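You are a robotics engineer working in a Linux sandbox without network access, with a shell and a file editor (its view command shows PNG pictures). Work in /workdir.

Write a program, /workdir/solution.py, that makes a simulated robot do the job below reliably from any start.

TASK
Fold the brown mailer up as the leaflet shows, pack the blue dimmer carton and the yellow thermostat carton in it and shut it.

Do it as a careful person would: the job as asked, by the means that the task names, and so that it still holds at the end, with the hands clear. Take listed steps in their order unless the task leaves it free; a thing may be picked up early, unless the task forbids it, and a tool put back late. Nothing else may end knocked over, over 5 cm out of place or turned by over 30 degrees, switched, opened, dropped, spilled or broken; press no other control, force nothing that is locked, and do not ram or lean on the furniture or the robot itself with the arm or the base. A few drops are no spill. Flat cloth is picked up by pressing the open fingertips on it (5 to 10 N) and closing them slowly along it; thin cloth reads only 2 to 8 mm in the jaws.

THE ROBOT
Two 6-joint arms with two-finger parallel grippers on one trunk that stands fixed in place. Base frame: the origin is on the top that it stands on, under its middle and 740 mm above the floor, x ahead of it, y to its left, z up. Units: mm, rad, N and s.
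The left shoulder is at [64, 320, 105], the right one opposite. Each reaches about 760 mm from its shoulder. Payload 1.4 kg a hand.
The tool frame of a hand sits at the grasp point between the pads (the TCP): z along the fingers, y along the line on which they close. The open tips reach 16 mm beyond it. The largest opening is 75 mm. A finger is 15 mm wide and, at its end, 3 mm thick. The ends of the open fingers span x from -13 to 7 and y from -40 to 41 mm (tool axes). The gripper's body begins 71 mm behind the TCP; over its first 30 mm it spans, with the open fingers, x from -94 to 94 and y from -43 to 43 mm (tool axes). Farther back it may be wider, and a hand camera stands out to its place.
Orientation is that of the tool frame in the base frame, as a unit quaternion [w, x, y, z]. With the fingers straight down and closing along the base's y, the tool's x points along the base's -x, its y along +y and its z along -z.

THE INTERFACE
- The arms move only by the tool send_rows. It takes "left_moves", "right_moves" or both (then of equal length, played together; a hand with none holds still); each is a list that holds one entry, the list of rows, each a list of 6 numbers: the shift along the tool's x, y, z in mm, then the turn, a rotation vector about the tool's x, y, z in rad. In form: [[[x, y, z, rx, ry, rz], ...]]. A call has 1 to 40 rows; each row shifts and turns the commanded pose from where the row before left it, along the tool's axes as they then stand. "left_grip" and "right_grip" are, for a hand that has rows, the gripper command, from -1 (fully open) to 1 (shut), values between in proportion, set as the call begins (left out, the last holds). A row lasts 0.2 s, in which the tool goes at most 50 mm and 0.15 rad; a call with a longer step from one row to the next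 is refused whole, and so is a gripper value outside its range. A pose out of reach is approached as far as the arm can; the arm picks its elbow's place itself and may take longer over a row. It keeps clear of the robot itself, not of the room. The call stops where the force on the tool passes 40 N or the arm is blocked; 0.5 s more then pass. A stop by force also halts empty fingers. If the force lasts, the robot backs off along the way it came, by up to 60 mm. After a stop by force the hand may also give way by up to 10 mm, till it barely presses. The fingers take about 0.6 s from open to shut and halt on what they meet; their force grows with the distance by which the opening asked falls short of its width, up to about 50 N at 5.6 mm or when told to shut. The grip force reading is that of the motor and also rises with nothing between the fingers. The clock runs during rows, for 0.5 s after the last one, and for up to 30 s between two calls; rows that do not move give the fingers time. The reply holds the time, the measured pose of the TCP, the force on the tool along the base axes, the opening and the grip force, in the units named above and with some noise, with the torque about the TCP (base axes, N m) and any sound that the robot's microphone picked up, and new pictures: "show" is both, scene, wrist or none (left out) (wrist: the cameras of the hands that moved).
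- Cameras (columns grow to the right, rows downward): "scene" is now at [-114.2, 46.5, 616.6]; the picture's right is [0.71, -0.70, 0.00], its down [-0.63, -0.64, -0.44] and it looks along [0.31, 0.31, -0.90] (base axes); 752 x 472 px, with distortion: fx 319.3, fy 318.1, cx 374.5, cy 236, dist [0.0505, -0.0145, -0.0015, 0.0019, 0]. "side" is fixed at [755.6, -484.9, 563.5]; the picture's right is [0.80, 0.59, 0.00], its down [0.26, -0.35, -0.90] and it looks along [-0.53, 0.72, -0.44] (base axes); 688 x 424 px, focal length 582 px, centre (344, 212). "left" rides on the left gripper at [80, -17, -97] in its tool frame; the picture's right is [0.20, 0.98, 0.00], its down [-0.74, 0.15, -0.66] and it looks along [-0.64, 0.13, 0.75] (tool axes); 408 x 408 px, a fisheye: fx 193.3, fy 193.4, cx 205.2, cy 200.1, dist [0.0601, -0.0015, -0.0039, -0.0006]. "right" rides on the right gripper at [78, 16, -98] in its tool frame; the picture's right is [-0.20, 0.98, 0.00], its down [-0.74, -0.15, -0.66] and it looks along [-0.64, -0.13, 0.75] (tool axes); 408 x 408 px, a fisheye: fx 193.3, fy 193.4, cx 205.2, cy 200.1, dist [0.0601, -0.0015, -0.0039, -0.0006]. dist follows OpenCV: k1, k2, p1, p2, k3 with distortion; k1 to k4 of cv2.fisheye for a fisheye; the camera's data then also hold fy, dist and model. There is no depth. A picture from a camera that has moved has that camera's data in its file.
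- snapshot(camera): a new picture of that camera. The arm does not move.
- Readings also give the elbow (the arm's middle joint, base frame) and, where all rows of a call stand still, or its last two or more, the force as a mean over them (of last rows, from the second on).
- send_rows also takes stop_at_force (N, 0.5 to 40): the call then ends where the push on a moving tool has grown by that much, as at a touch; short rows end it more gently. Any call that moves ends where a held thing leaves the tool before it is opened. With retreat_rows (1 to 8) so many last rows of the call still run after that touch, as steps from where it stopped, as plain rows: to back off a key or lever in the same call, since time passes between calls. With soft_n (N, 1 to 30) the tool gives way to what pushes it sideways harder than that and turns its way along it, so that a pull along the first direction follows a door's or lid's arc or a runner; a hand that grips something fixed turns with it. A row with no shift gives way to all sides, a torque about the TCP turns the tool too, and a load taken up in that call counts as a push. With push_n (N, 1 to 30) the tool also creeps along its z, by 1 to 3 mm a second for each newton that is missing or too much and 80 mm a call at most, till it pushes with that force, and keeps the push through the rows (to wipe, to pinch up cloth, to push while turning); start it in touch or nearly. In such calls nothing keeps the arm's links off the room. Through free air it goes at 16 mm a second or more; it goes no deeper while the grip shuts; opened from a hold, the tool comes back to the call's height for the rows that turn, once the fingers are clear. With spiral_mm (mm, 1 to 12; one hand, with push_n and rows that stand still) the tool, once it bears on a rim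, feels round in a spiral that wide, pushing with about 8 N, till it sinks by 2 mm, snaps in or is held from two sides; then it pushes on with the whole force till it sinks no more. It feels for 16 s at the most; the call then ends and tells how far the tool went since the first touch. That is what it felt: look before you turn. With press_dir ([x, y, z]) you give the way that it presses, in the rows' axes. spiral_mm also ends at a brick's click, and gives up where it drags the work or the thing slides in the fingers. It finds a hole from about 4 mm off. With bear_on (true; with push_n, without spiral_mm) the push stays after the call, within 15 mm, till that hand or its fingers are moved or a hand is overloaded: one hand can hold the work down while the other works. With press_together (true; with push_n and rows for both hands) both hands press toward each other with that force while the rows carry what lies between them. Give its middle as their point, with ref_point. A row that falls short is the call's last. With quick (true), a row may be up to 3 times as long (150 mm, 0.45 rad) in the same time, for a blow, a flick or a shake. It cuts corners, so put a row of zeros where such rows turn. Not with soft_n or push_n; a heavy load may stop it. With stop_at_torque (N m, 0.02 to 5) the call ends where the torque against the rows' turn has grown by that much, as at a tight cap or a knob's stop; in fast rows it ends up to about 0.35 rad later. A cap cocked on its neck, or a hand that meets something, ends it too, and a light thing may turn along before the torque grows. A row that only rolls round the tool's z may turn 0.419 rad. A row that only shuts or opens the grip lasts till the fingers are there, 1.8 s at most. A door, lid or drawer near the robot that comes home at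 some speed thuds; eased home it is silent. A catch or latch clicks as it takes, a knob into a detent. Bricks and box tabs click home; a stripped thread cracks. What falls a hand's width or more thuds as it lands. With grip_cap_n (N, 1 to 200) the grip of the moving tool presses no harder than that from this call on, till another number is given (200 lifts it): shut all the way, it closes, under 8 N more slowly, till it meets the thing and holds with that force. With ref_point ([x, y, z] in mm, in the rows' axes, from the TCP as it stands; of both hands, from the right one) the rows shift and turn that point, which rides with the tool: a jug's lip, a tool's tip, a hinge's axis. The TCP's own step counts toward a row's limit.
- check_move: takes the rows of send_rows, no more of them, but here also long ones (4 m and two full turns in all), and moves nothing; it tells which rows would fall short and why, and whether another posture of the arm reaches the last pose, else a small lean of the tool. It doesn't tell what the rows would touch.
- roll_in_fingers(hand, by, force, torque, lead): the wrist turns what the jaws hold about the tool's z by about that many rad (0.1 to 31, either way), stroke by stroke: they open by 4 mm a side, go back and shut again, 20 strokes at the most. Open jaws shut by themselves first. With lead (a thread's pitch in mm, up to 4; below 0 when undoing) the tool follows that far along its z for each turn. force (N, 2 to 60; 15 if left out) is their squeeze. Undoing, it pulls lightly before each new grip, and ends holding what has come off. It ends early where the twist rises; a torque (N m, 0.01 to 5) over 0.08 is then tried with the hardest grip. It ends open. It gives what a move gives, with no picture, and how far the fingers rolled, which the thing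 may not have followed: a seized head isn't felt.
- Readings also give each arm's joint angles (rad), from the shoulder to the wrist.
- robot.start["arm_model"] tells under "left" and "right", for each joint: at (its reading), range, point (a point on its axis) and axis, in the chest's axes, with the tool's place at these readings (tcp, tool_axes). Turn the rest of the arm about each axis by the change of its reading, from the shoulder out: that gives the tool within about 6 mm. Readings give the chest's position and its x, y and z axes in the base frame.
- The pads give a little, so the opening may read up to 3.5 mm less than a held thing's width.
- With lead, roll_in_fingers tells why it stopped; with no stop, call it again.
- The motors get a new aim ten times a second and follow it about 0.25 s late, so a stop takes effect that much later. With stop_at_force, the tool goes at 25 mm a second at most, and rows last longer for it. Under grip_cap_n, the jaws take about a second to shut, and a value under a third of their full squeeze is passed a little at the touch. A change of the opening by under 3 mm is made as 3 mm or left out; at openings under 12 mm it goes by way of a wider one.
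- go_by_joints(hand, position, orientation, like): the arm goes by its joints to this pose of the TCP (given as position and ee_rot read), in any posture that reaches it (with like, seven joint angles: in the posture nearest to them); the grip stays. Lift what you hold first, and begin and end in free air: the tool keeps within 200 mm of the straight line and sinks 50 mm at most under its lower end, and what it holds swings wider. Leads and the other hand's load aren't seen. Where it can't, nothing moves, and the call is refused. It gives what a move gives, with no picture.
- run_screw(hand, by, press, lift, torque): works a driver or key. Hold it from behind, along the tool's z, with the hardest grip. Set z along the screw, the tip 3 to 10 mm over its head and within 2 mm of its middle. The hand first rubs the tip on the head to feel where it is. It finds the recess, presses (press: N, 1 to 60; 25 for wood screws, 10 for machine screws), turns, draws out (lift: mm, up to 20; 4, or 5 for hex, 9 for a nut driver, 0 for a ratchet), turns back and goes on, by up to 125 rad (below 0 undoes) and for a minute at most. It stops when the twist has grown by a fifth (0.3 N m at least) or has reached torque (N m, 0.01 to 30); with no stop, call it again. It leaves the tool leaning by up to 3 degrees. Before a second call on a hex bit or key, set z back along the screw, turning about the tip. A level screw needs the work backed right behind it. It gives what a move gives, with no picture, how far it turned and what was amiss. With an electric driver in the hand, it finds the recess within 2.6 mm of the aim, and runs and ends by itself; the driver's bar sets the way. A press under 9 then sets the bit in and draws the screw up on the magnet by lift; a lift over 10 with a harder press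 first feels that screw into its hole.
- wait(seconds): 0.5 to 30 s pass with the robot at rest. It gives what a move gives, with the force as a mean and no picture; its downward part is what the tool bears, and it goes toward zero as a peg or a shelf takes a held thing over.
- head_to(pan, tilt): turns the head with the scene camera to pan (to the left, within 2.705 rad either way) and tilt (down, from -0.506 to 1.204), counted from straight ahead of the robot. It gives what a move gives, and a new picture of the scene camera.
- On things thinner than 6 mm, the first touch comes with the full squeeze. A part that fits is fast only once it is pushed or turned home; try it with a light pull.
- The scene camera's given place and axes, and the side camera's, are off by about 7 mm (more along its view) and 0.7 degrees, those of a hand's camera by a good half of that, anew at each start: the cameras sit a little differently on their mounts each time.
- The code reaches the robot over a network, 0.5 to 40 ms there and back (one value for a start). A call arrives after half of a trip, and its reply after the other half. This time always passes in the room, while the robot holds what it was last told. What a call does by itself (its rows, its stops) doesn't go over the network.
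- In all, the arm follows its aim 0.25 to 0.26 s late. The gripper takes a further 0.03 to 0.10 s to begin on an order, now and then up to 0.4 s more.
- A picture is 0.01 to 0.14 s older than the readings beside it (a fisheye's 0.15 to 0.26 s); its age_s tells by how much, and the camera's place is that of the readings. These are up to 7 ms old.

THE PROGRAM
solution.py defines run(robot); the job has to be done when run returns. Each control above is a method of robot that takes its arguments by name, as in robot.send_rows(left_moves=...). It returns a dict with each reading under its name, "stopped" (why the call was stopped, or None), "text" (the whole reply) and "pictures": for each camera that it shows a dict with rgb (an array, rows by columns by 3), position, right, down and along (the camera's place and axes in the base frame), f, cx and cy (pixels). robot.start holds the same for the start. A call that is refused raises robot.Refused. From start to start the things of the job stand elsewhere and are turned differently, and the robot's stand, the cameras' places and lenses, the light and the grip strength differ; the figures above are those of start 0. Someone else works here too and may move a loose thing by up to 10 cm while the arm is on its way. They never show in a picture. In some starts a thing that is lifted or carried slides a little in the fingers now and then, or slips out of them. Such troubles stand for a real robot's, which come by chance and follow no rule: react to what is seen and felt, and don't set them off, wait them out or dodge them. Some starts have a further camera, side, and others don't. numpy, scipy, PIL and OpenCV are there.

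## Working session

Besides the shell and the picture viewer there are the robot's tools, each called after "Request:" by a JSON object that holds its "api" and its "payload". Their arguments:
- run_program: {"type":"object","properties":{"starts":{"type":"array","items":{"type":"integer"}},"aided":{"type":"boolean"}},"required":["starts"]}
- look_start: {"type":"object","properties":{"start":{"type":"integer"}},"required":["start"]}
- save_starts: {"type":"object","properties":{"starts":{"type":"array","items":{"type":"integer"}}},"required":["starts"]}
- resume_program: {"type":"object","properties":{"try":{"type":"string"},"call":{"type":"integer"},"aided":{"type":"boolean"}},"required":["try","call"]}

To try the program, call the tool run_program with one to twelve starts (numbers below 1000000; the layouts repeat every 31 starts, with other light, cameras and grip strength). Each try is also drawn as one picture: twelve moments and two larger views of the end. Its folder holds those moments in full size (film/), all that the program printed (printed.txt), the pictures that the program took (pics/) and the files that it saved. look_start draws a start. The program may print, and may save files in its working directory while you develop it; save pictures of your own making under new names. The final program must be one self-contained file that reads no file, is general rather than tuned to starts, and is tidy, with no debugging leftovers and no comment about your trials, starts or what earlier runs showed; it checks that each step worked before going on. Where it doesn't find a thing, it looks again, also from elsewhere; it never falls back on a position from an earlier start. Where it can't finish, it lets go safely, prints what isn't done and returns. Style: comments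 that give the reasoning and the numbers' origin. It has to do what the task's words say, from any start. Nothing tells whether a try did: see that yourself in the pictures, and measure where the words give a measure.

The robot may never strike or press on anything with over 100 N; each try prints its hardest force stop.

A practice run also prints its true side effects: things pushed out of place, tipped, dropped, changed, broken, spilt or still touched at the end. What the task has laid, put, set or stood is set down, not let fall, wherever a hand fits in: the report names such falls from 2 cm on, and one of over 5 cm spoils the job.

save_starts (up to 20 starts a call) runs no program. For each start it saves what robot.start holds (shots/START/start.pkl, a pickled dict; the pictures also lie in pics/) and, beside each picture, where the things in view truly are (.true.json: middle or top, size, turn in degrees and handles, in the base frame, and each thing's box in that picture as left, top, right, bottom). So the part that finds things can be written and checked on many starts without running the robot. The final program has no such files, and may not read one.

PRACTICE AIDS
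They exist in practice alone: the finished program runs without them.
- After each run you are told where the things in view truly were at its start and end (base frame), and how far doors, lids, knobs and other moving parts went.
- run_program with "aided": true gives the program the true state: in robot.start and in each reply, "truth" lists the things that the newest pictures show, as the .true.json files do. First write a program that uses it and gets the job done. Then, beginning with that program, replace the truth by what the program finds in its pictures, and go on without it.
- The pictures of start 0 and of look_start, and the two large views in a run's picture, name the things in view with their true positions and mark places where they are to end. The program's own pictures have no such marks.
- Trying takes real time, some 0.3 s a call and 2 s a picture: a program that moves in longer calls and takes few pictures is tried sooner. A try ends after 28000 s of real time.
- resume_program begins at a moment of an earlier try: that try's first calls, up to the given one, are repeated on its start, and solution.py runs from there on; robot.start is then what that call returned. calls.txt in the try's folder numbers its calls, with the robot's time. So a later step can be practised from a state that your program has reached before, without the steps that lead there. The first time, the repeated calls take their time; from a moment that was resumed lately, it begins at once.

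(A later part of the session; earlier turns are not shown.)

```bash
cd /workdir; cut -c1-200 runs/088_start8/out.txt | grep -v "^   [0-9]* t[0-9]* seen\|^survey\|plan.*here [0-9.]* cpu"
```

```text
wall 01:56:32
   plan raise the back wall: here inf -> [285. -15. 196.] 0.30 cpu4
== 66 t133 raise the back wall #1
103 t225 seen [283. -12.] -165 d0.000 s1.00 e[1.4 3.6] 0.0 f29 b91 be+-35 be--24
== 103 t225 raise the front wall #1
123 t285 seen [283. -13.] -165 d0.003 s1.00 e[0.2 2.9] -0.4 f90 b91 fe+-1(-35) be+-37 fe--33 be--24
   plan fold the left ears in: here inf -> [295.   0. -90.] 0.30 cpu23
132 t313 seen [291.  -0.] -91 d0.000 s1.00 e[1.3 3.7] 0.3 f88 b89 fe+-34 be+-38 fe--35 be--37
== 132 t313 fold the left ears in #1
  !! call 138 fold the left ears in: left hand out of reach, approached as far as the arm can: row 5 (row 5: the arm would meet the robot's body; short by 6.0 mm and 0.017 rad)
  !! call 140 fold the left ears in: left hand out of reach, approached as far as the arm can: row 1 (row 1: the arm would meet the robot's body; short by 39.0 mm and 0.07 rad)
## a hand fell short of its way
150 t355 seen [292.  -5.] -90 d0.000 s1.00 e[1.7 3.4] -0.2 f88 b88 fe+-35 be+-37 fe--34 be--38
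== 150 t355 fold the left ears in #2
  !! call 156 fold the left ears in: left hand out of reach, approached as far as the arm can: row 5 (row 5: the arm would meet the robot's body; short by 10.0 mm and 0.0 rad)
  !! call 158 fold the left ears in: left hand out of reach, approached as far as the arm can: row 1 (row 1: the arm would meet the robot's body; short by 40.0 mm and 0.035 rad)
## a hand fell short of its way
168 t398 seen [292.  -8.] -90 d0.000 s1.00 e[1.2 3.4] -0.3 f89 b88 fe+-34 be+-38 fe--35 be--38
   plan fold the left ears in: here 0.71 -> [310. -40. -90.] 0.41 cpu44
177 t421 seen [311. -38.] -90 d0.000 s1.00 e[1.2 3.5] -0.1 f86 b87 fe+-34 be+-38 fe--35 be--37
== 177 t421 fold the left ears in #3
209 t486 seen [312. -38.] -90 d0.000 s1.00 e[1.9 3.7] -0.4 f77 b83 fe+-33 be+-39 fe-88 be-88
   plan fold the right ears in: here 1.28 -> [310.   0. -90.] 0.34 cpu57
218 t508 seen [308.  -3.] -90 d0.000 s1.00 e[1.1 3.5] -0.4 f75 b82 fe+-28 be+-38 fe-89 be-86
== 218 t508 fold the right ears in #1
250 t573 seen [308.  -3.] -90 d0.000 s1.00 e[1.4 3.5] -0.5 f73 b71 fe+88 be+82 fe-89(85) be-87
== 250 t573 crease the left side wall #1
   variant B
276 t643 seen [309.  -6.] -90 d0.000 s1.00 e[1.5 3.5] -0.5 f73 b71 fe+89 be+82 fe-89 be-86 o-8 t-49(66) i-45(23)
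== 276 t643 crease the right side wall #1
   variant A
299 t702 seen [309.  -5.] -90 d0.000 s1.00 e[1.6 3.4] -0.4 f73 b70 fe+88 be+82 o+11 t+44(55) i+42(28) fe-89(85) be-86 o-8 t-51(66) i-43(23)
== 299 t702 right the long walls #1
313 t743 seen [310.  -5.] -90 d0.000 s1.00 e[1.5 3.2] -0.0 f89 b86 fe+90(86) be+82 o+8 t+44(55) i+43(28) fe-87 be-87 o-4 t-49(66) i-45(23)
== 313 t743 roll the left side wall over #1
342 t804 seen [313. -14.] -90 d0.000 s1.00 e[0.9 3. ] 0.1 f89 b88 fe+96(86) be+83 o+7 t+43(54) i+44(28) fe-87 be-88 t-46(62) i-40(21)
== 342 t804 roll the left side wall over #2
371 t866 seen [315. -19.] -89 d0.000 s1.00 e[1.6 3.5] -0.3 f89 b91 fe+95(86) be+84 o+5 t+45(54) i+42(28) fe-87 be-88 o-1(6) t-64(70) i-56(44)
   plan roll the left side wall over: here 0.72 -> [280.  20. -90.] 0.36 cpu102
380 t888 seen [281.  19.] -90 d0.000 s1.00 e[1.3 3.3] -0.1 f85 b91 fe+92(86) be+83 o+6 t+44(54) i+42(28) fe-89 be-89 o-0(6) t-67 i-53(44)
== 380 t888 roll the left side wall over #3
409 t949 seen [284.   9.] -90 d0.000 s1.00 e[2.4 3.6] 0.2 f88 b92 fe+90 be+84 o+6 t+46(54) i+39(28) fe-88 be-90(86) t-64(69) i-57(44)
   plan roll the left side wall over: here 0.83 -> [ 295.    0. -100.] 0.38 cpu116
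418 t971 seen [294.   1.] -100 d0.000 s1.00 e[2.7 3.8] -0.3 f84 b92 fe+86 be+82 o+5 t+46(54) i+39(28) fe-88 be-87 o--2(6) t-64(69) i-56(44)
== 418 t971 roll the left side wall over #4
447 t1032 seen [303. -12.] -103 d0.002 s1.00 e[2.1 3.4] -0.6 f87 b92 fe+87 be+84 o+4 t+47(54) i+38(28) fe-78(68) be-98 t-83(69) i-85(59) w-8
   plan roll the left side wall over: here 0.67 -> [295.   0. -80.] 0.42 cpu129
456 t1056 seen [295.   0.] -80 d0.000 s1.00 e[2.2 3.5] -0.3 f84 b92 fe+104(86) be+85 o+4 t+48(54) i+38(28) fe-62(68) be-87 t-71 i-58 w-9
== 456 t1056 roll the left side wall over #5
485 t1119 seen [311.  -7.] -86 d0.030 s1.00 e[2.5 2.6] 0.3 f87 b92 t-16 fe+91(86) be+90(83) o+1(6) t+50 i+39(28) w+-10(-2) fe-63(85) be-84 t-61 i-61(54) w-16(82)
488 t1128 seen [310.  -7.] -86 d0.022 s1.00 e[2.  3.1] 0.0 f87 b90 t-8 fe+90(86) be+89(83) o+4 t+49(54) i+37(28) fe-64(85) be-85 t-62 i-59(54) w-44(82)
## could not roll the left side wall over
## Not done: roll the left side wall over; roll the right side wall over; pack the blue dimmer carton; pack the yellow thermostat carton; fold the wings and the tuck; lower the lid; tuck the lid in; p
calls 490 t 1138.2 cpu 150 02:40:29
```

```bash
cd /workdir; python3 tmp/lg.py 088_start8 313 343 | cut -c1-260; sed -n '/^def crease_side/,$p' tmp/src_084/g_side.py
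```

```text
313 t743 head | M=308,-8,-90 liw=23 lwt=66 lfe=85 low=7 riw=28 rwt=55 lbe=85 rbe=80 row=9 rfe=86 rlw=1 fw=92 bw=84 l=1 llw=-1 tf=-1  
314 t751  | l -212,-12,49 e-1,1,0 F-2,5,0 w40 |   
315 t755  | r 94,5,90 e-1,-1,0 F0,0,1 w48 |   
316 t756 head |   
317 t757  | r 94,5,51 e-2,0,1 F0,0,2 w48 |   
318 t758  | r 93,5,22 e-2,0,1 F0,0,1 w48 |   
319 t760  | r 89,5,19 e-1,-1,-2 F2,-1,-1 w17 |   
320 t763  | r 87,6,13 e-5,3,12 F-1,-1,8 w3 g9 | M=311,-6,-90 lwt=65 low=5 rbe=90 rfe=90 bw=87  
321 t764  | r 88,6,10 e-5,4,13 F1,-3,8 w2 g59 | M=312,-5,-90 bw=90  
322 t766  | l -171,-16,24 e-1,2,1 F-4,3,-1 w40 | liw=24 lwt=76 low=6  
323 t770  | l -77,-21,67 e-4,-1,-2 F-1,-3,1 w40 | M=313,-6,-90 liw=31 lwt=98 lfe=97 low=7 lbe=86 rbe=91 rfe=91  
324 t771  | l -75,-23,49 e3,5,5 F-2,-4,-1 w46 | lwt=92 lfe=91 low=0  
325 t773  | l -67,-24,38 e-2,-1,-1 F-3,-3,-1 w48 | liw=23 lwt=66 lfe=98 low=6  
326 t774  | l -66,-20,26 e-2,-1,-0 F-3,-2,-1 w38 | lfe=106  
327 t776  | l -89,-26,8 e0,0,0 F-3,-2,-0 w31 | lfe=86 rbe=90 rfe=90  
328 t777  | l -90,-26,6 e2,2,6 F-2,-2,3 w26 | low=4  
329 t778  | l -92,-23,9 e0,-4,-5 F2,1,-1 w26 | low=5  
330 t780  | l -94,-23,9 e-2,-3,-5 F1,1,-0 w2 g58 | M=314,-7,-90 lwt=65 lfe=90 low=6  
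331 t781  | l -93,-23,10 e-2,-3,-4 F2,2,0 w3 g10 | M=314,-6,-90  
332 t784  | l -92,-22,7 e-1,-3,15 F1,0,11 w3 g10 |   
333 t785  | l -91,-25,9 e1,-5,-3 F-1,-2,-2 w30 | lfe=86 low=5  
334 t786  | l -90,-22,81 e1,-3,-4 F-1,-2,-4 w30 |   
335 t787  | l -90,-20,79 e1,-1,1 F2,2,2 w0 |   
336 t791  | l -91,-29,42 e21,16,12 F3,2,5 w0 | low=6  
337 t793  | l -90,-21,87 e1,-2,-3 F-1,0,-2 w0 |   
338 t794  | r 82,0,10 e1,-1,-4 F0,-1,-2 w40 | M=312,-18,-90 rwt=54 rbe=80 row=8 rfe=86  
339 t795  | r 84,0,87 e-1,-1,-3 F-1,0,-2 w40 |   
340 t798  | M=312,-17,-90 l=-1  
341 t803  | liw=21 lwt=62  
342 t804 head |   
343 t811  | l -211,-16,50 e0,-2,1 F0,2,1 w40 |   
def crease_side(body, mailer, side):
    """Break the two creases at the top of a side wall, which would be too stiff to roll: lift the side flap, take it
    by the inner wall and bend that up. A thrust along the outer wall makes the farther crease give as well."""
    outer, inner, upright = Crease((93.3, -12), (1, 0)), Crease((161, -12), (1, 0)), (4, 180, -90, 3)

    def gripped(lift, angle):
        return outer.at(lift, 67) + outer.ray(angle) * 31, (90 - angle, 180, -90, 8)

    hand = hand_at(body, mailer, side)
    hand.reach(inner.at(0, 85) + 45 * UP, upright)
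    with floor_held(hand.partner()):
        prise(hand, inner, 62, upright, 52, 11, 3)
        body.note('prised')
        take_edge(hand, inner, 62, gripped(0, 38)[1], 31, 'inner wall')
        for lift, angle, thrust in ((12, 55, 6), (25, 75, 15), (38, 95, 15), (48, 110, 12), (30, 112, 0), (10, 112, 0)):
            hand.go((*gripped(lift, angle), -outer.ray(lift) * thrust), step=10)
            body.note(f'twisted {lift} {angle}')
        point, attitude = gripped(22, 76)
        hand.go((point, attitude), step=12, rest=0)
        hand.go((point + vec(20, 0, 0), attitude), opening=45, rest=2)
        hand.go((point + vec(40, 0, 45), attitude))
    mailer.angles.update(zip(side_creases(side)[2:], (20, 30, 20)))


def roll_over(hand):
    """Push the outer wall up; then one finger keeps it there, and the other rolls the inner wall down over the ears."""
    outer, low = Crease((93.3, -15), (1, 0)), (50, 180, -90, 8)
    hand.go((outer.at(0, 90) + 14 * UP, low), (outer.at(0, 76) + 9 * UP, low), (outer.at(0, 56) + 9 * UP, low), step=10, rest=0)
    hand.go(*(outer.push(a, 55, low, 4) for a in (35, 55, 72)), (vec(116, -15, 70), low), (vec(106, -15, 84), low), step=10)
    hand.body.note('up')
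    # The jaws open with the leading finger on the inner wall, which yields; on the outer wall it would stick. That finger
    # stays within 20 mm of the wall's top at first: there the first of the two creases bears much the greater moment.
    for opening, x, z, tilt, push, down in (
            (34, 130, 58, 45, 1, 0), (34, 105, 57, 45, 5, 3), (34, 96, 50, 45, 4, 8), (30, 96, 46, 33, 3, 9), (30, 96, 42, 22, 3, 8),
            (48, 95, 38, 14, 3, 2), (38, 95, 26, 8, 3, 3), (31, 96, 18, 3, 0, 5), (26, 96, 13, 0, 0, 6)):
        hand.go((vec(x, -15, z), (tilt, 180, -90, 15), vec(-push, 0, -down)), opening=opening, step=8, rest=2)


def latch(hand):
    """Get the inner wall's two tabs into their slots. They drag on the floor and have to lift the wall by 3 mm, against the
    fingers' friction; only a hard pinch at the very foot does that. A light one, stroked down, then draws them in."""
    def at(z):
        return vec(90, -15, z), ASTRIDE

    for _ in range(3):
        hand.go(at(14), step=15, rest=0)
        hand.go(at(14), opening=0, rest=5)
        if hand.arm.opening < 12:                     # three layers of card read 9
            break
        hand.go(at(4), opening=hand.arm.opening + 8, rest=2)
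    hand.go(at(14), opening=0, rest=3, grip_cap_n=7)
    hand.go(at(-8), step=3, rest=2)
    hand.go(at(12), opening=30, rest=2, grip_cap_n=200)
    hand.go(at(85), rest=0)
    hand.go(at(78), opening=0, rest=2)
    hand.go(at(66), (*at(66), -18 * UP), step=5, rest=2)
    hand.go(at(66), at(90), step=15)


def roll_side(body, mailer, side):
    """Roll a side wall over and latch it. It is fast when its tabs click, or when it has stood by itself and is pressed again."""
    outer, top, inner = side_creases(side)[2:]
    hand, clicks = hand_at(body, mailer, side), body.clicks
    standing = mailer.angles[outer] > 78 and mailer.angles[top] + mailer.angles[inner] > 140
    hand.reach(*((vec(86, -15, 90), ASTRIDE, 50) if standing else (vec(218, -15, 52), (50, 180, -90, 8))))
    with (wall_held if mailer.locked else walls_drawn)(hand.partner()):
        if not standing:
            roll_over(hand)
        latch(hand)
    mailer.angles.update({outer: 90, top: 80, inner: 100})
    if standing or body.clicks > clicks or body.rehearses:
        mailer.lock(side)
```

```bash
cd /workdir; cat src/f_fold.py
```

```text
# ------------------------------------------------------------------ folding

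SET = 25      # rows: held for 5 s, a crease comes to rest at 0.6 of the angle that it was bent to


class Rehearsal:
    """Stands in for the Body, moves nothing, and notes the worst strain of a step. That is 0 if it can be done as written,
    and 1 if a hand has to lean by 12 degrees, or if hand or card all but touch something or leave the table."""

    rehearses = True

    def __init__(self, body, room, obstacles, limit):
        self.arms, self.other, self.room, self.obstacles, self.limit = body.arms, body.other, room, obstacles, limit
        self.strain, self.clicks, self.poses, self.places, self.openings = 0, 0, {}, {}, {}

    def suffer(self, strain):
        self.strain = max(self.strain, strain)
        if strain > self.limit:
            raise Trouble('no room')

    def gaps(self, points):
        return self.obstacles.query(points, distance_upper_bound=70)[0]

    def lay(self, mailer):
        """The mailer lies there, and the hands are away. The finished box is pressed on near its back wall,
        and work on its lid pushes it back by up to 25 mm."""
        cloud, self.places = mailer.cloud(), {}
        self.suffer((45 - self.room.support([placed(mailer.pose, (0, 62, 0)) if len(mailer.locked) == 2 else cloud.mean(0)])) / 40)
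        self.suffer(2.2 - self.gaps(cloud).min() / 12)
        self.suffer(.75 - np.linalg.norm(cloud - MAST[0, :3], axis=1).min() / 80)

    def move(self, paths, grip=(), **_):
        self.openings.update(grip)
        paths = {arm: poses if isinstance(poses, list) else [poses] for arm, poses in paths.items()}
        for poses in zip(*paths.values()):
            for arm, pose in zip(paths, poses):
                if -1 < pose[0][2] < 5:
                    self.suffer((30 - self.room.support([pose[0]])) / 25)
                last, self.poses[arm] = self.poses.get(arm, pose), pose
                if np.linalg.norm(pose[0] - last[0]) > 70:
                    self.suffer(arm.nearest(part_way(last, pose, .5))[1] / (12 * RAD))
                q, lean = arm.nearest(pose)
                self.suffer(lean / (12 * RAD))
                balls = self.places[arm] = arm.balls(q, self.openings.get(arm) or 0)
                self.suffer(1 - (self.gaps(balls[:, :3]) - balls[:, 3]).min() / 20)
            if len(self.places) == 2:
                self.suffer((5 - gap_between(*self.places.values())) / 20)

    def travel(self, arm, pose, opening):
        self.poses[arm] = pose
        self.move({arm: pose}, {arm: opening})

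    def touch(self, poses, known=True):
        self.move(poses)

    def wait(self, seconds):
        pass

    def holds(self, arm, least=0):
        return True

    def where(self, arm, expected):
        return expected


class Hand:
    """One hand at the mailer. Steps are written in mailer axes; side = -1 mirrors them in X.
    A waypoint is (point, attitude) or (point, attitude, force). The point is that of the trailing fingertip.
    An attitude is (tilt, toward, camera, pitch): the first three as for tool(), and by the pitch the
    fingertips swing away from the camera's side. Where toward is None, or the attitude is given as the tool's axes,
    the point lies midway between the fingertips."""

    def __init__(self, body, arm, mailer, side):
        self.body, self.arm, self.mailer, self.side, self.opening = body, arm, mailer, side, 0

    def partner(self):
        return Hand(self.body, self.body.other(self.arm), self.mailer, self.side)

    def axes(self):
        return rot_z(self.mailer.pose[2]) @ np.diag([self.side, 1, 1])

    def pose(self, point, attitude, force=None):
        R = attitude
        if isinstance(attitude, tuple):
            tilt, toward, camera, pitch = attitude
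            R = tool(tilt, toward or 0, camera) @ rot([0, -pitch * RAD, 0])
            if toward is not None:
                point = point + R[:, 1] * np.sign(R[:2, 1] @ (cosd(toward), sind(toward))) * self.opening / 2
        pose = placed(self.mailer.pose, [0, 0, 0]) + self.axes() @ point, self.axes() @ R * (1, self.side, 1)
        return pose if force is None else self.arm.loaded(pose, self.axes() @ force)

    def miss(self, point, attitude):
        """From a waypoint to where the fingertips are, in mailer axes."""
        expected = self.pose(point, attitude)[0]
        return self.axes().T @ (self.body.where(self.arm, expected) - expected)

    def go(self, *waypoints, opening=None, **options):
        if opening is not None:
            self.opening, options['grip'] = opening, {self.arm: opening}
        self.body.move({self.arm: [self.pose(*w) for w in waypoints]}, **options)

    def follow(self, *waypoints, **options):
        """Go through waypoints one at a time, and make up at each for what the fingertips fell short by at the last:
        the creases' forces are known only roughly, and the arm is soft. One that is missed by far is tried once more."""
        lag = np.zeros(3)
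        for point, attitude, *force in waypoints:
            for _ in range(2):
                self.go((point + lag, attitude, *force), **options)
                miss = self.miss(point, attitude)
                lag -= .8 * miss
                lag *= min(1, 30 / (np.linalg.norm(lag) + 1e-9))
                if np.linalg.norm(miss) < 9:
                    break
        return lag

    def reach(self, point, attitude, opening=0):
        self.opening = opening or 0
        self.body.travel(self.arm, self.pose(point, attitude), opening)

    def touch(self, point, attitude, known=True):
        self.body.touch({self.arm: self.pose(point, attitude)}, known)

    def bear(self, point, attitude, force):
        """Set the fingertips on the card from right above and press on it."""
        self.go((point + 8 * UP, attitude), step=15, rest=0)
        self.go((point, attitude), (point, attitude, force), step=7)

    def grip(self, point, attitude, what):
        self.go((point, attitude), opening=0, rest=3)
        if not self.body.holds(self.arm):
            raise Trouble(f'the fingers missed the {what}')


def hand_at(body, mailer, side):
    """The hand that works on one side of the mailer, when its lid is away from the robot."""
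    return Hand(body, body.arms[side > 0], mailer, side)


class Crease:
    """A level crease, by one of its points and the way in which its panel lies when flat."""

    def __init__(self, point, away, height=MID):
        self.point, self.away = vec(*point, height), vec(*away, 0)

    def ray(self, angle):
        return self.away * cosd(angle) + UP * sind(angle)

    def at(self, angle, radius, outside=0):
        """A point of the panel when it is folded to `angle`, or a point so far off its outer side."""
        return self.point + self.ray(angle) * radius - self.ray(angle + 90) * outside

    def push(self, angle, radius, attitude, force=0, down=0):
        """The waypoint of a fingertip that pushes the panel to `angle`."""
        return self.at(angle, radius, 3), attitude, self.ray(angle + 90) * force - down * UP


def prise(hand, crease, length, attitude, angle, push, lift):
    """Lift a flap that lies flat by its bare edge, far enough to leave it standing a little open. No fingertip
    fits under the card, so it is pushed against the edge, thrice as hard as it has to lift, and holds by friction."""
    def edge(a, push, lift, inward=0):
        return crease.at(a, length + 2 - inward, .5), attitude, crease.ray(a + 90) * lift - crease.ray(a) * push

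    before = crease.at(0, length + 14, .5)
    for _ in range(4):
        hand.touch(before, attitude)
        # It slides up to the edge while it bears on the table, so that it meets the edge at its very foot.
        hand.go((before, attitude, -4 * UP), edge(0, 4, -4, 8), edge(0, push, -4), step=8)
        hand.go(*(edge(a, push, lift) for a in np.linspace(0, angle, 4)[1:]), step=14)
        # Had it slipped off, the push would have carried the hand some 4 mm a newton past the edge.
        point, _, force = edge(angle, push, lift)
        ray = point + hand.miss(point, attitude) - crease.point
        held, short = np.linalg.norm(ray) > length - 2 * push, angle * RAD - np.arctan2(ray[2], ray @ crease.away)
        if held and short > 4 * RAD:
            hand.go((point + crease.ray(angle + 90) * min(1.2 * short * length, 22), attitude, force), step=10)
        back = [edge(angle - 8, 0, 0)] if held else [(edge(min(angle + 15, 42), 0, 0)[0], attitude)]
        hand.go(*back, (edge(angle - 8, 0, 0, -20)[0], attitude), (before + 8 * crease.away + 25 * UP, attitude), step=20)
        if held:
            return
    raise Trouble('a flap could not be lifted by its edge')


def take_edge(hand, crease, length, attitude, depth, what):
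    """Grip a panel whose edge stands off the table. The wide jaws come down round the edge, which may stand up to 30 degrees
    high. The hand cannot lie flatter than 36 degrees, so one finger then goes under the edge and lifts the panel that far."""
    hand.opening = 72
    hand.go((crease.at(0, length + 17) + 60 * UP, attitude), rest=0)
    hand.go((crease.at(0, length + 14) + 50 * UP, attitude), (crease.at(0, length + 16) + 9 * UP, attitude), step=12, rest=0, opening=72)
    hand.go((crease.at(0, length - 16) + 9 * UP, attitude), step=10, rest=0, opening=50)
    hand.go(*((crease.at(a, length - 25), attitude) for a in (12, 24, 36)), (crease.at(36, length - depth), attitude), step=16)
    hand.body.note('under')
    hand.grip(crease.at(38, length - depth), attitude, what)


def press_over(wall, toward, pitch, tilts):
    """Waypoints that press a wall on to 155 degrees, from where it springs back to upright. From 140 degrees on its
    ears bear on the side flaps, so that takes 30 N; the push is kept so steep that the mailer does not slide."""
    return [wall.push(a, 50, (tilt, toward, 0, pitch), force, down)
            for tilt, (a, force, down) in zip(tilts, ((135, 5, 4), (146, 12, 5), (155, 24, 4)))]


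def lid_side(mailer):
    """The walls are raised with the lid to the robot's right (1) or to its left (-1)."""
    return 1 if np.cos(mailer.pose[2]) < 0 else -1


def raise_back_wall(body, mailer):
    """Stand the back wall up, and leave the front wall a little open."""
    side = lid_side(mailer)
    front, back = (Hand(body, arm, mailer, side) for arm in body.arms[::side])
    floor, front_wall, back_wall = Crease((-52, 59), (0, -1)), Crease((-52, -59), (0, -1)), Crease((-15, 59), (0, 1))

    # The back wall's crease is broken first, by lifting the floor. A crease is weaker once it has been bent;
    # lifted from the lid's end, the lid's own crease would give and the wall would never rise.
    on_wall, steep, upright = vec(-20, 92, 4), (15, -90, 0, 8), (4, 90, 0, 3)
    tilt, slope = mailer.angles['floor'], mailer.angles['floor'] + mailer.angles['front']

    def gripped(angle, tilt=0, radius=30):
        return floor.at(tilt, 118) + front_wall.ray(angle) * radius, (90 - angle, 90, 0, 8)

    def lower(tilt):
        front.go(*(gripped(40, tilt * u) for u in (.66, .33, 0)), (*gripped(40), -5 * UP), step=12)

    # That leaves the front wall's edge in the air. Gripped and brought down again, it holds the mailer.
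    waiting = [(vec(0, 220, 150), (25, -90, 0, 15)), (vec(0, 310, 110), (40, -90, 0, 20))]
    if tilt < 28 and mailer.angles['front'] < 20:
        back.reach(on_wall + 45 * UP, steep)
        front.reach(floor.at(0, 210) + 45 * UP, upright)
        back.bear(on_wall, steep, vec(0, -5, -26))
        if tilt < 10:
            prise(front, floor, 180.3, upright, 39, 11, 3)
        take_edge(front, floor, 180.3, gripped(38)[1], 32, 'front wall')
        lower(38)
        back.go((on_wall, steep), (on_wall + 60 * UP, steep), *waiting)
    else:                                                              # an earlier try has got that far
        back.reach(*waiting[1])
        front.reach(gripped(slope, tilt, 95)[0], gripped(max(slope, 38))[1], 50)
        if slope < 38:
            take_edge(front, Crease(floor.at(tilt, 118)[:2], (0, -1), floor.at(tilt, 118)[2]), 62.3, gripped(38)[1], 32, 'front wall')
        else:
            front.go((gripped(slope, tilt)[0] - 25 * front_wall.ray(slope + 90), gripped(slope)[1]), step=15)
            front.grip(*gripped(slope, tilt), 'front wall')
        lower(tilt)
    front.go((*gripped(55), vec(0, 8, -20)), step=10)
    body.note('held')

    # The back wall has no free edge: swung up by the tuck, it leaves room under the lid to push the wall itself.
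    chain, low = Crease((10, 59), (0, 1)), (52, -90, 0, 14)

    def swung(angle, radius):
        return chain.at(angle, radius), (min(90 - angle, 54), -90, 0, min(14 + angle / 2, 30))

    if mailer.angles['back'] < 30:
        take_edge(back, chain, 232.5, low, 45, 'tuck')
        back.go(*(swung(a, 187) for a in (50, 65, 80, 95, 80, 65, 50)), step=22, rest=0)
        back.go(swung(48, 186), opening=40, rest=2)
        back.go(swung(46, 265), (vec(10, 305, 110), (48, -90, 0, 25)))
    back.go((vec(5, 295, 50), low), (vec(0, 250, 35), low), (vec(-15, 130, 22), low), (vec(-15, 90, 42), low), back_wall.push(88, 52, low),
            back_wall.push(105, 52, low, 4), opening=0, step=15)
    body.note('pushed')
    front.go((*gripped(35), vec(0, 10, -16)), step=10)                 # ducks under the lid
    back.go(back_wall.push(120, 51, (44, -90, 0, 14), 4, 2), *press_over(back_wall, -90, 14, (36, 30, 26)), step=7, rest=SET)
    body.note('pressed')
    back.go(*(back_wall.push(a, 50, (tilt, -90, 0, 14)) for a, tilt in ((140, 34), (120, 44), (100, 52))),
            (vec(-15, 110, 45), low), (vec(0, 215, 50), low), step=15)
    front.go(gripped(35), step=12, rest=0)
    front.go((front_wall.at(24, 34, 2), gripped(38)[1]), opening=40, rest=1)
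    front.go((front_wall.at(28, 85), gripped(38)[1]), (vec(-30, -190, 55), (40, 90, 0, 8)))
    mailer.angles.update(floor=0, back=88, front=24)


def raise_front_wall(body, mailer):
    """Push the front wall over, from under its raised edge. The holder stands on the floor, before the lid."""
    side = lid_side(mailer)
    hand, holder = (Hand(body, arm, mailer, side) for arm in body.arms[::side])
    wall, low = Crease((-50, -59), (0, -1)), (46, 90, 0, 4)
    on_floor, steep = vec(54, 6, 4), (16, 180, 0, 12)
    hand.reach(wall.at(0, 95) + 35 * UP, low)
    holder.reach(on_floor + vec(10, 0, 70), steep)
    holder.bear(on_floor, steep, vec(0, -3, -25))
    body.note('held')
    hand.go((wall.at(0, 76) + 11 * UP, low), (wall.at(0, 51) + 11 * UP, low), step=10, rest=0)
    # The push is led downward, which keeps the mailer from turning away, and near the edge, which leaves it room to.
    hand.follow(*(wall.push(a, radius, low, force, down) for a, radius, force, down in (
        (40, 52, 3, 0), (60, 53, 5, 1), (80, 54, 5, 2), (100, 54, 5, 2), (120, 55, 5, 2), (137, 55, 6, 1))), step=8)
    hand.go(wall.push(146, 55, (41, 90, 0, 4), 15, 2), wall.push(150, 55, (41, 90, 0, 4), 24, 2), step=8, rest=SET)
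    body.note('pressed')
    hand.go(*(wall.push(a, 50, low) for a in (140, 120, 95)), (wall.at(50, 70), low), (wall.at(40, 120), (35, 90, 0, 8)), step=15)
    holder.go((on_floor, steep), (on_floor + vec(10, 0, 70), steep))
    mailer.angles['front'] = 88


def carry(body, mailer, way, arm, side, x):
    """Take the mailer by its standing front wall and slide it through the poses of a way."""
    hand, wall, angle = Hand(body, arm, mailer, side), Crease((x, -59), (0, -1)), min(mailer.angles['front'], 90)
    attitude = (90 - angle, 90, 0, 15)
    hand.reach(wall.at(angle, 90, 25), attitude, 50)
    hand.go((wall.at(angle, 35, 25), attitude), step=15, rest=0)
    hand.grip(wall.at(angle, 35), attitude, 'front wall')
    path = []
    for mailer.pose in way:
        path.append(hand.pose(wall.at(angle, 35) + 2 * UP, attitude))
    body.move({hand.arm: path}, step=15)
    hand.go((wall.at(angle, 34, 20), attitude), opening=40, rest=2)
    hand.go((wall.at(angle, 90, 20), attitude))
```

```bash
cd /workdir; for s in 0 22; do echo "=== $s"; cut -c1-200 runs/088_start$s/out.txt | grep -v "^   [0-9]* t[0-9]* seen\|^survey\|plan.*here [0-9.]* cpu"; done
```

```text
=== 0
wall 01:56:39
   plan raise the back wall: here inf -> [285.  15. -16.] 0.31 cpu4
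== 59 t129 raise the back wall #1
96 t222 seen [286.  17.] -5 d0.000 s1.00 e[0.8 1.6] 0.6 f30 b92 be+-16(-35) be--34
== 96 t222 raise the front wall #1
  !! call 109 raise the front wall: right hand out of reach, approached as far as the arm can: row 3 (row 3: the arm would meet the other arm; short by 4.0 mm and 0.017 rad)
  !! call 110 raise the front wall: right hand out of reach, approached as far as the arm can: row 1 (row 1: the arm would meet the other arm; short by 20.0 mm and 0.07 rad)
## a hand fell short of its way
121 t282 seen [287.  19.] -5 d0.000 s1.00 e[1.8 1.6] 0.2 f78 b90 be+-16(-35) be--33
   plan fold the left ears in: here inf -> [295.   0. -90.] 0.32 cpu22
130 t310 seen [294.  -1.] -90 d0.000 s1.00 e[0.2 1.2] 0.0 f73 b89 be+-36 be--37
== 130 t310 fold the left ears in #1
166 t382 seen [310. -25.] -102 d0.000 s1.00 e[1.6 1.6] -0.2 f75 b84 be+-37 fe-22 be--36
   plan fold the left ears in: here 0.73 -> [295.   0. -90.] 0.32 cpu38
175 t406 seen [296.  -2.] -90 d0.000 s1.00 e[-0.1  1.2] 0.5 f72 b83 be+-37 fe-23 be--37
== 175 t406 fold the left ears in #2
207 t472 seen [295.  -1.] -91 d0.000 s1.00 e[-0.7  1.8] 0.2 f67 b70 be+-39 fe-83 be-79
== 207 t472 fold the right ears in #1
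240 t538 seen [297.  -1.] -90 d0.000 s1.00 e[-0.7  1.9] 0.1 f67 b72 fe+84 be+83 fe-84 be-79
== 240 t538 crease the left side wall #1
  !! call 255 crease the left side wall: stopped in row 4 (right hand): the force on the tool passed its limit at 40 N (the readings are from after the stop); the commanded pose is now the measured on
## stopped in row 4 (right hand): the force on the tool passed its limit at 40 N (the readings are from after the stop); the commanded pose is now the measured one
266 t594 seen [296. -15.] -90 d0.000 s1.00 e[0.1 1.5] 0.3 f67 b73 fe+84 be+82 fe-85 be-79 t-13(2) i-13(28)
== 266 t594 crease the left side wall #2
   variant A
288 t653 seen [299. -25.] -90 d0.000 s1.00 e[0.  1.2] -0.2 f67 b74 fe+84 be+82 fe-83 be-79 t-31(2) i-33(63)
   plan crease the right side wall: here 0.51 -> [280.   0. -90.] 0.34 cpu71
297 t678 seen [280.  -2.] -90 d0.000 s1.00 e[-0.1  1.6] 0.8 f65 b74 fe+84 be+82 fe-83 be-79 t-31(2) i-33(63)
== 297 t678 crease the right side wall #1
## the fingers missed the inner wall
321 t733 seen [280.   1.] -91 d0.000 s1.00 e[-1.1  1.8] 0.4 f66 b74 fe+83 be+81 t+31(2) i+32(62) fe-85 be-79 t-32(2) i-33(63)
== 321 t733 right the long walls #1
335 t773 seen [283.   0.] -91 d0.000 s1.00 e[1.9 1.3] 0.5 f75 b88 fe+84 be+82 t+33(2) i+34(62) fe-84 be-78 t-34(2) i-33(63)
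== 335 t773 right the long walls #2
349 t814 seen [284.   1.] -90 d0.000 s1.00 e[1.9 1.6] -0.1 f75 b88 fe+84 be+82 t+33(2) i+34(62) fe-83 be-78 t-33(2) i-33(63)
== 349 t814 roll the left side wall over #1
378 t875 seen [287.   3.] -91 d0.000 s1.00 e[1.1 1.2] 0.4 f76 b88 fe+86 be+84 t+32(2) i+34(62) fe-81(65) be-77 t-34(1) i-37(67)
== 378 t875 roll the left side wall over #2
407 t937 seen [293.   4.] -91 d0.001 s1.00 e[1.4 1.4] -0.2 f76 b92 fe+86 be+85 t+32(2) i+34(61) fe-82(64) be-79 t-34(2) i-40(69)
   plan roll the left side wall over: here 0.68 -> [ 295.    0. -100.] 0.38 cpu111
416 t960 seen [293.  -1.] -100 d0.000 s1.00 e[1.5 2. ] 0.2 f72 b93 fe+82 be+83 t+31(2) i+33(61) fe-66 be-79 t-34(2) i-39(69)
== 416 t960 roll the left side wall over #3
445 t1020 seen [299.  -0.] -100 d0.000 s1.00 e[2.2 1.6] 0.8 f74 b93 fe+81 be+83 t+32(2) i+33(61) fe-82 be-78 t-36(2) i-39(70)
   plan roll the left side wall over: here 0.72 -> [295. -40. -90.] 0.42 cpu124
454 t1045 seen [295. -39.] -91 d0.001 s1.00 e[0.7 1.4] 0.4 f71 b90 fe+87(82) be+84 t+31(2) i+35(61) fe-82 be-79 t-35(2) i-39(70)
== 454 t1045 roll the left side wall over #4
  !! call 469 roll the left side wall over: left hand out of reach, approached as far as the arm can: row 1 (row 1: the arm would meet the other arm; short by 3.0 mm and 0.017 rad)
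  !! call 471 roll the left side wall over: left hand out of reach, approached as far as the arm can: row 1 (row 1: the arm would meet the other arm; short by 3.0 mm and 0.017 rad)
486 t1108 seen [303. -35.] -91 d0.000 s1.00 e[1.1 1.9] 0.3 f76 b92 fe+86 be+85(81) t+30(2) i+36(61) fe-64 be-78 t-35(2) i-40(71)
   plan roll the left side wall over: here 0.85 -> [295.  60. -90.] 0.45 cpu138
495 t1133 seen [293.  57.] -91 d0.010 s1.00 e[0.4 1.5] -0.3 f72 b90 fe+81 be+83 t+30(2) i+32(61) fe-67 be-79 t-38(2) i-38(71)
== 495 t1133 roll the left side wall over #5
524 t1197 seen [302.  60.] -94 d0.012 s1.00 e[1. 2.] 0.3 f77 b90 fe+82 be+84 t+31(2) i+33(61) fe-65 be-79 t-38(2) i-38(71)
## could not roll the left side wall over
## Not done: roll the left side wall over; roll the right side wall over; pack the blue dimmer carton; pack the yellow thermostat carton; fold the wings and the tuck; lower the lid; tuck the lid in; p
calls 524 t 1196.8 cpu 150 02:41:45
=== 22
wall 01:57:36
   plan raise the back wall: here inf -> [225.  95. -16.] 1.60 cpu17
  !! call 30 : stopped in row 21 (right hand): the force on the tool passed its limit at 40 N (the readings are from after the stop); the commanded pose is now the measured one
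## stopped in row 21 (right hand): the force on the tool passed its limit at 40 N (the readings are from after the stop); the commanded pose is now the measured one
41 t93 seen [138. 148.] -57 d0.000 s0.94 e[3.3 1.2] -0.0 
== 83 t175 raise the back wall #1
  !! call 116 raise the back wall: stopped in row 6 (right hand): the arm was blocked (forearm on something outside); the commanded pose is now the measured one
## stopped in row 6 (right hand): the arm was blocked (forearm on something outside); the commanded pose is now the measured one
  !! call 120 raise the back wall: stopped in row 4 (right hand): the force on the tool passed its limit at 40 N (the readings are from after the stop); the commanded pose is now the measured one
128 t292 seen [212.  92.] -20 d0.000 s1.00 e[3.1 0.3] 0.4 f29 b95(86) l0(12) be+-21 t+6 w+-6(0) be--24
== 128 t292 raise the front wall #1
148 t355 seen [212.  92.] -19 d0.001 s1.00 e[ 2.6 -0.2] -0.2 f84 b90(83) l1(12) fe+-38 be+-23 t+7 be--25(-21)
   plan fold the right ears in: here inf -> [ 340.  160. -110.] 0.88 cpu58
157 t390 seen [339. 159.] -110 d0.002 s0.88 e[ 3.5 -1.8] -0.1 f82 b84 l8 fe+-41 be+-19 fe--51 be--22
== 157 t390 fold the right ears in #1
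193 t458 seen [342. 158.] -109 d0.002 s0.87 e[ 3.1 -1.8] 0.2 f82 b82 l7(11) fe+89 be+83 fe--52 be--22
   plan fold the left ears in: here inf -> [310.  60. -70.] 1.37 cpu80
202 t494 seen [309.  63.] -70 d0.001 s0.85 e[ 3.7 -0.5] 0.7 f80 b81 l9 fe+92(88) be+83 fe--45 be--23
== 202 t494 fold the left ears in #1
234 t561 seen [309.  64.] -71 d0.004 s0.83 e[ 3.  -0.6] -0.0 f74 b70 l12 fe+91 be+84 fe-89 be-81
   plan crease the right side wall: here 1.49 -> [310. 140. -80.] 0.77 cpu94
243 t584 seen [309. 135.] -80 d0.005 s0.88 e[ 3.3 -2.7] -0.1 f74 b73 l10 fe+91 be+85 fe-90 be-79
252 t606 seen [309. 138.] -80 d0.004 s0.88 e[ 3.3 -1.9] -0.0 f74 b72 l12 fe+91 be+86 fe-89 be-79
== 252 t606 crease the right side wall #1
   variant B
278 t674 seen [309. 140.] -80 d0.003 s0.89 e[ 3.1 -1.4] -0.1 f74 b69 l12 fe+89 be+85 o+10 t+33 i+32(28) fe-90 be-80
   plan crease the left side wall: here 0.73 -> [295.  80. -90.] 0.50 cpu112
287 t697 seen [298.  82.] -89 d0.002 s0.84 e[ 3.  -0.9] 0.0 f73 b71 l11 fe+88 be+85 o+8 t+32(37) i+35(28) fe-89 be-81
== 287 t697 crease the left side wall #1
   variant A
310 t755 seen [300.  75.] -91 d0.002 s0.84 e[3.6 0.8] -0.1 f73 b70 l9 fe+86 be+82 o+10 t+32(36) i+29 fe-92(87) be-82 t-33(2) i-37(64)
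   plan right the long walls: here 0.86 -> [325.  80. -80.] 0.61 cpu125
319 t777 seen [321.  77.] -81 d0.002 s0.82 e[ 2.4 -0.3] -0.2 f74 b71 l10 fe+87 be+82 o+11 t+32(36) i+30 fe-90 be-81 t-31(2) i-38(64)
== 319 t777 right the long walls #1
333 t818 seen [323.  76.] -81 d0.001 s0.83 e[ 3.2 -0.7] -0.4 f91 b80 l10 fe+88 be+83 o+9 t+34 i+30 fe-90 be-81 t-30(2) i-38(64)
   plan roll the right side wall over: here 0.79 -> [340.  80. -90.] 0.53 cpu137
342 t839 seen [340.  81.] -90 d0.004 s0.81 e[ 4.2 -0.2] -0.0 f87 b80 l10 fe+87 be+82 o+8 t+36 i+27 fe-90 be-81 t-29(2) i-40(64)
== 342 t839 roll the right side wall over #1
  !! call 355 roll the right side wall over: stopped in row 4 (right hand): the held thing left the tool; the commanded pose is now the measured one
374 t904 seen [345.  81.] -91 d0.004 s0.80 e[4.8 0.3] -0.1 f89 b83 l8 fe+88 be+80 o+50 t+53(38) i+51(67) fe-91 be-82 t-27(2) i-42(64)
== 374 t904 roll the right side wall over #2
403 t966 seen [352.  80.] -92 d0.005 s0.80 e[ 3.9 -0.3] 0.2 f90 b83 l9 fe+92(88) be+80 o+51 t+55(38) i+51(71) fe-92(87) be-82 t-27(2) i-42(64)
   plan roll the right side wall over: here 0.90 -> [325.  40. -80.] 0.51 cpu158
412 t990 seen [325.  42.] -81 d0.004 s0.86 e[ 3.6 -0.3] -0.6 f88 b83 l10 fe+98(88) be+80 o+51 t+50(38) i+57(71) fe-90 be-83 t-27(2) i-42(64)
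== 412 t990 roll the right side wall over #3
441 t1053 seen [334.  47.] -81 d0.003 s0.85 e[ 4.  -0.1] -0.6 f89 b84 l10 fe+104(88) be+80 o+51 t+52(38) i+57(72) fe-90 be-83(79) t-27(2) i-41(63)
   plan roll the right side wall over: here 0.94 -> [310.  60. -80.] 0.54 cpu172
450 t1077 seen [312.  58.] -80 d0.002 s0.86 e[ 4.  -0.5] 0.7 f87 b84 l10 fe+105(88) be+80 o+51 t+51(38) i+58(72) fe-90 be-82 t-27(2) i-41(63)
== 450 t1077 roll the right side wall over #4
479 t1139 seen [325.  66.] -79 d0.002 s0.85 e[ 4.5 -0.4] -0.2 f89 b87 l11 fe+103(88) be+80 o+49 t+53(41) i+61(72) fe-93(87) be-81 t-27(2) i-41(63)
   plan roll the right side wall over: here 0.98 -> [280.  40. -70.] 0.57 cpu185
488 t1164 seen [281.  43.] -70 d0.000 s0.87 e[ 4.9 -0.5] -0.3 f85 b88 l9 fe+104(88) be+81 o+50 t+55(41) i+58(72) fe-76(87) be-81 t-28(2) i-41(63)
== 488 t1164 roll the right side wall over #5
517 t1226 seen [299.  47.] -68 d0.020 s0.86 e[4.6 1.3] 0.4 f87 b85 l9 t-9 fe+85 be+-27 o+47(52) t+89(42) i+97(76) w+-8(70) fe-88 be-88(79) t-29(2) i-41(63) w--7(-1)
## could not roll the right side wall over
## Not done: roll the right side wall over; roll the left side wall over; pack the blue dimmer carton; pack the yellow thermostat carton; fold the wings and the tuck; lower the lid; tuck the lid in; p
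calls 517 t 1225.7 cpu 196 02:44:53
```

```bash
cd /workdir; python3 tmp/lg.py 088_start0 240 321 | cut -c1-170
```

```text
240 t538 head | M=298,-3,-90 rbe=80 lfe=82 lwt=1 rfe=82 bw=73 fw=68 tf=-1 lbe=78 llw=-1  
241 t547  | l -249,-11,49 e-1,2,2 F-1,0,1 w0 |   
242 t551  | r 34,-12,88 e1,-1,-1 F3,-3,-1 w0 |   
243 t552 head |   
244 t554  | r 22,-10,14 e-1,1,2 F-4,5,2 w0 |   
245 t558  | r 26,-12,3 e-55,40,47 F1,-1,18 w0 |   
246 t559  | l -239,-12,11 e0,1,2 F0,2,2 w0 |   
247 t561  | l -238,-12,-2 e0,1,7 F-1,1,8 w0 |   
248 t564  | l -224,-11,1 e-43,-5,-5 F-9,0,3 w0 |   
249 t565  | l -207,-10,45 e-42,-5,-5 F-8,1,4 w0 | liw=31 lwt=14  
250 t566  | l -193,-10,55 e-36,-5,-1 F-7,2,8 w0 | liw=56 lwt=6  
251 t568  | l -245,-13,27 e2,1,1 F2,2,1 w0 | liw=26 lwt=1  
252 t572  | l -194,-13,29 e0,1,-1 F-3,3,-0 w50 |   
253 t574  | l -149,-9,48 e-12,4,-9 F-8,0,1 w50 | liw=53 lwt=11 low=10  
254 t575  | l -163,-8,35 e-17,6,-12 F-9,-1,3 w20 g7 | r 25,-13,4 e-51,40,47 F2,0,19 w0 | M=299,-9,-90 lfe=81 liw=56 row=1 lwt=13 low=3  
255 t576  | l -181,-8,22 e-25,9,-18 F-7,-1,5 w3 g8 | r 14,-6,12 e-58,47,56 F3,0,21 w0 | M=299,-14,-91 liw=39 row=0 lwt=5 low=2 bw=74  stopped in row 4 (right hand): the f
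256 t577 go_b | l -182,-7,23 e0,0,0 F1,-3,2 w3 g8 | r 16,-7,9 e3,-3,-2 F1,1,1 w0 | M=298,-15,-91 liw=38 low=3  
257 t578  |   
258 t579  | l -182,-7,22 e-1,0,0 F-1,0,-0 w23 | liw=30 lwt=3 low=2  
259 t581  | l -220,-14,68 e0,-2,-3 F1,0,-1 w23 | M=296,-16,-90 liw=28 row=1 lwt=2 low=0  
260 t582 go_b |   
261 t583  | r 14,-4,10 e-1,2,1 F0,1,0 w0 |   
262 t584  | r 12,-4,11 e-2,2,1 F0,0,0 w20 | row=0  
263 t586  | r 32,-21,66 e-1,-1,-3 F0,-1,-1 w20 |   
264 t589  |   
265 t593  |   
266 t594 head |   
267 t602  | l -249,-13,46 e-2,0,-0 F-1,1,1 w0 |   
268 t606  | r 36,-10,88 e2,0,-1 F2,-2,-1 w0 |   
269 t607 head |   
270 t609  | r 23,-8,14 e0,2,2 F0,0,4 w0 |   
271 t613  | r 27,-11,3 e-54,42,46 F2,-2,19 w0 | liw=27  
272 t614  | l -239,-13,11 e-1,1,2 F-1,0,0 w0 |   
273 t616  | l -239,-13,1 e-1,0,10 F-1,1,11 w0 |   
274 t618  | l -218,-13,3 e-39,-10,-4 F-10,0,5 w0 | liw=32 lwt=0  
275 t620  | l -171,-11,49 e-7,-7,-2 F-2,-2,-1 w0 | liw=59 lwt=12 low=13  
276 t622  | l -246,-12,28 e1,1,2 F1,-1,2 w0 | liw=29 lwt=2 low=0  
277 t626  | l -194,-12,30 e-1,1,-0 F-3,3,-0 w50 |   
278 t628  | l -149,-11,45 e-12,2,-12 F-7,0,-2 w50 | liw=59 lwt=12 low=7  
279 t629  | l -162,-9,35 e-17,6,-11 F-10,-1,5 w21 g12 | r 24,-13,3 e-51,42,46 F2,0,19 w0 | M=298,-22,-90 liw=64 row=1 low=0 rfe=81  
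280 t630  | l -178,-8,26 e-22,8,-15 F-11,-1,4 w5 g8 | r 23,-13,2 e-47,43,45 F3,-1,21 w0 | M=299,-28,-90 rbe=79 liw=46 row=0 lwt=4  
281 t639  | l -157,-8,26 e13,8,19 F2,0,14 w2 g50 | liw=111 lwt=1 lbe=77  
282 t640  | l -166,-7,29 e-2,9,1 F3,6,2 w2 g50 | liw=84 lwt=2  
283 t642  | l -153,-16,46 e-3,-1,-5 F-1,-1,-4 w35 | liw=72 lwt=4 low=6  
284 t643  | l -170,-16,112 e-1,-1,-3 F0,1,-2 w35 | liw=63 lwt=2 low=0  
285 t645  | r 24,-13,86 e0,0,-3 F0,0,-2 w0 | M=299,-26,-90  
286 t648  |   
287 t652  |   
288 t653 head |   
289 t664  | l -48,-94,87 e-1,1,3 F-2,0,0 w50 |   
290 t665 head |   
291 t666  | l -47,-72,35 e-1,0,2 F1,-1,3 w50 |   
292 t668  | l -46,-71,36 e0,1,2 F-1,-1,1 w2 g49 | M=298,-26,-90 bw=75 fw=66  
293 t669  | l -45,-73,36 e3,2,0 F2,1,0 w2 g49 | M=281,-4,-91  
294 t670  | l -49,-74,32 e-1,0,-0 F0,1,1 w40 | M=280,-4,-91  
295 t672  | l -49,-94,81 e-2,1,-3 F-4,0,-5 w40 |   
296 t676  |   
297 t678 head |   
298 t685  | r 247,-9,48 e2,0,1 F1,-6,-3 w0 |   
299 t689  | l -38,-11,89 e-2,-1,-0 F0,-2,-2 w0 |   
300 t690 head |   
301 t692  | l -27,-11,14 e0,0,2 F-1,-3,3 w0 |   
302 t696  | l -29,-16,4 e58,35,46 F0,0,19 w0 | M=281,-4,-91  
303 t697  | r 237,-10,10 e1,0,1 F2,1,2 w0 |   
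304 t699  | r 236,-10,0 e1,0,9 F1,0,11 w0 |   
305 t702  | r 224,-10,2 e45,-7,-5 F10,0,4 w0 | M=281,-3,-91  
306 t703  | r 206,-10,47 e43,-7,-4 F9,2,5 w0 | riw=33 rwt=14  
307 t704  | r 187,-10,58 e32,-7,2 F8,1,10 w0 | riw=65 rwt=3  
308 t706  | r 245,-11,28 e0,-1,2 F0,1,0 w0 | riw=31 rwt=1 row=1  
309 t710  | r 191,-10,29 e0,0,-1 F6,6,-1 w50 | rwt=2 row=0  
310 t712  | r 142,-9,50 e7,2,-7 F5,1,1 w51 | riw=81 rwt=14 row=9  
311 t713  | r 139,-8,48 e1,4,1 F1,0,3 w20 | riw=107 rwt=11 row=0  
312 t714  | r 139,-9,46 e-3,2,5 F0,1,2 w0 | riw=113 rwt=8  
313 t716  | r 139,-9,46 e0,0,0 F0,-1,1 w0 |   
314 t717  | r 139,-9,45 e0,0,-1 F1,0,0 w20 | riw=112 row=6  
315 t719  | r 182,-16,85 e-1,0,-3 F-1,-1,-1 w20 | riw=62 rwt=2 row=0  
316 t721  | l -26,-13,8 e3,4,3 F-1,-1,2 w0 | M=281,-4,-91  
317 t722  | l -17,-11,12 e9,5,7 F1,1,2 w20 | M=281,-1,-91  
318 t724  | l -43,-33,61 e1,-3,-3 F-1,-1,-1 w20 |   
319 t726  | llw=0  
320 t732  |   
321 t733 head |   
```

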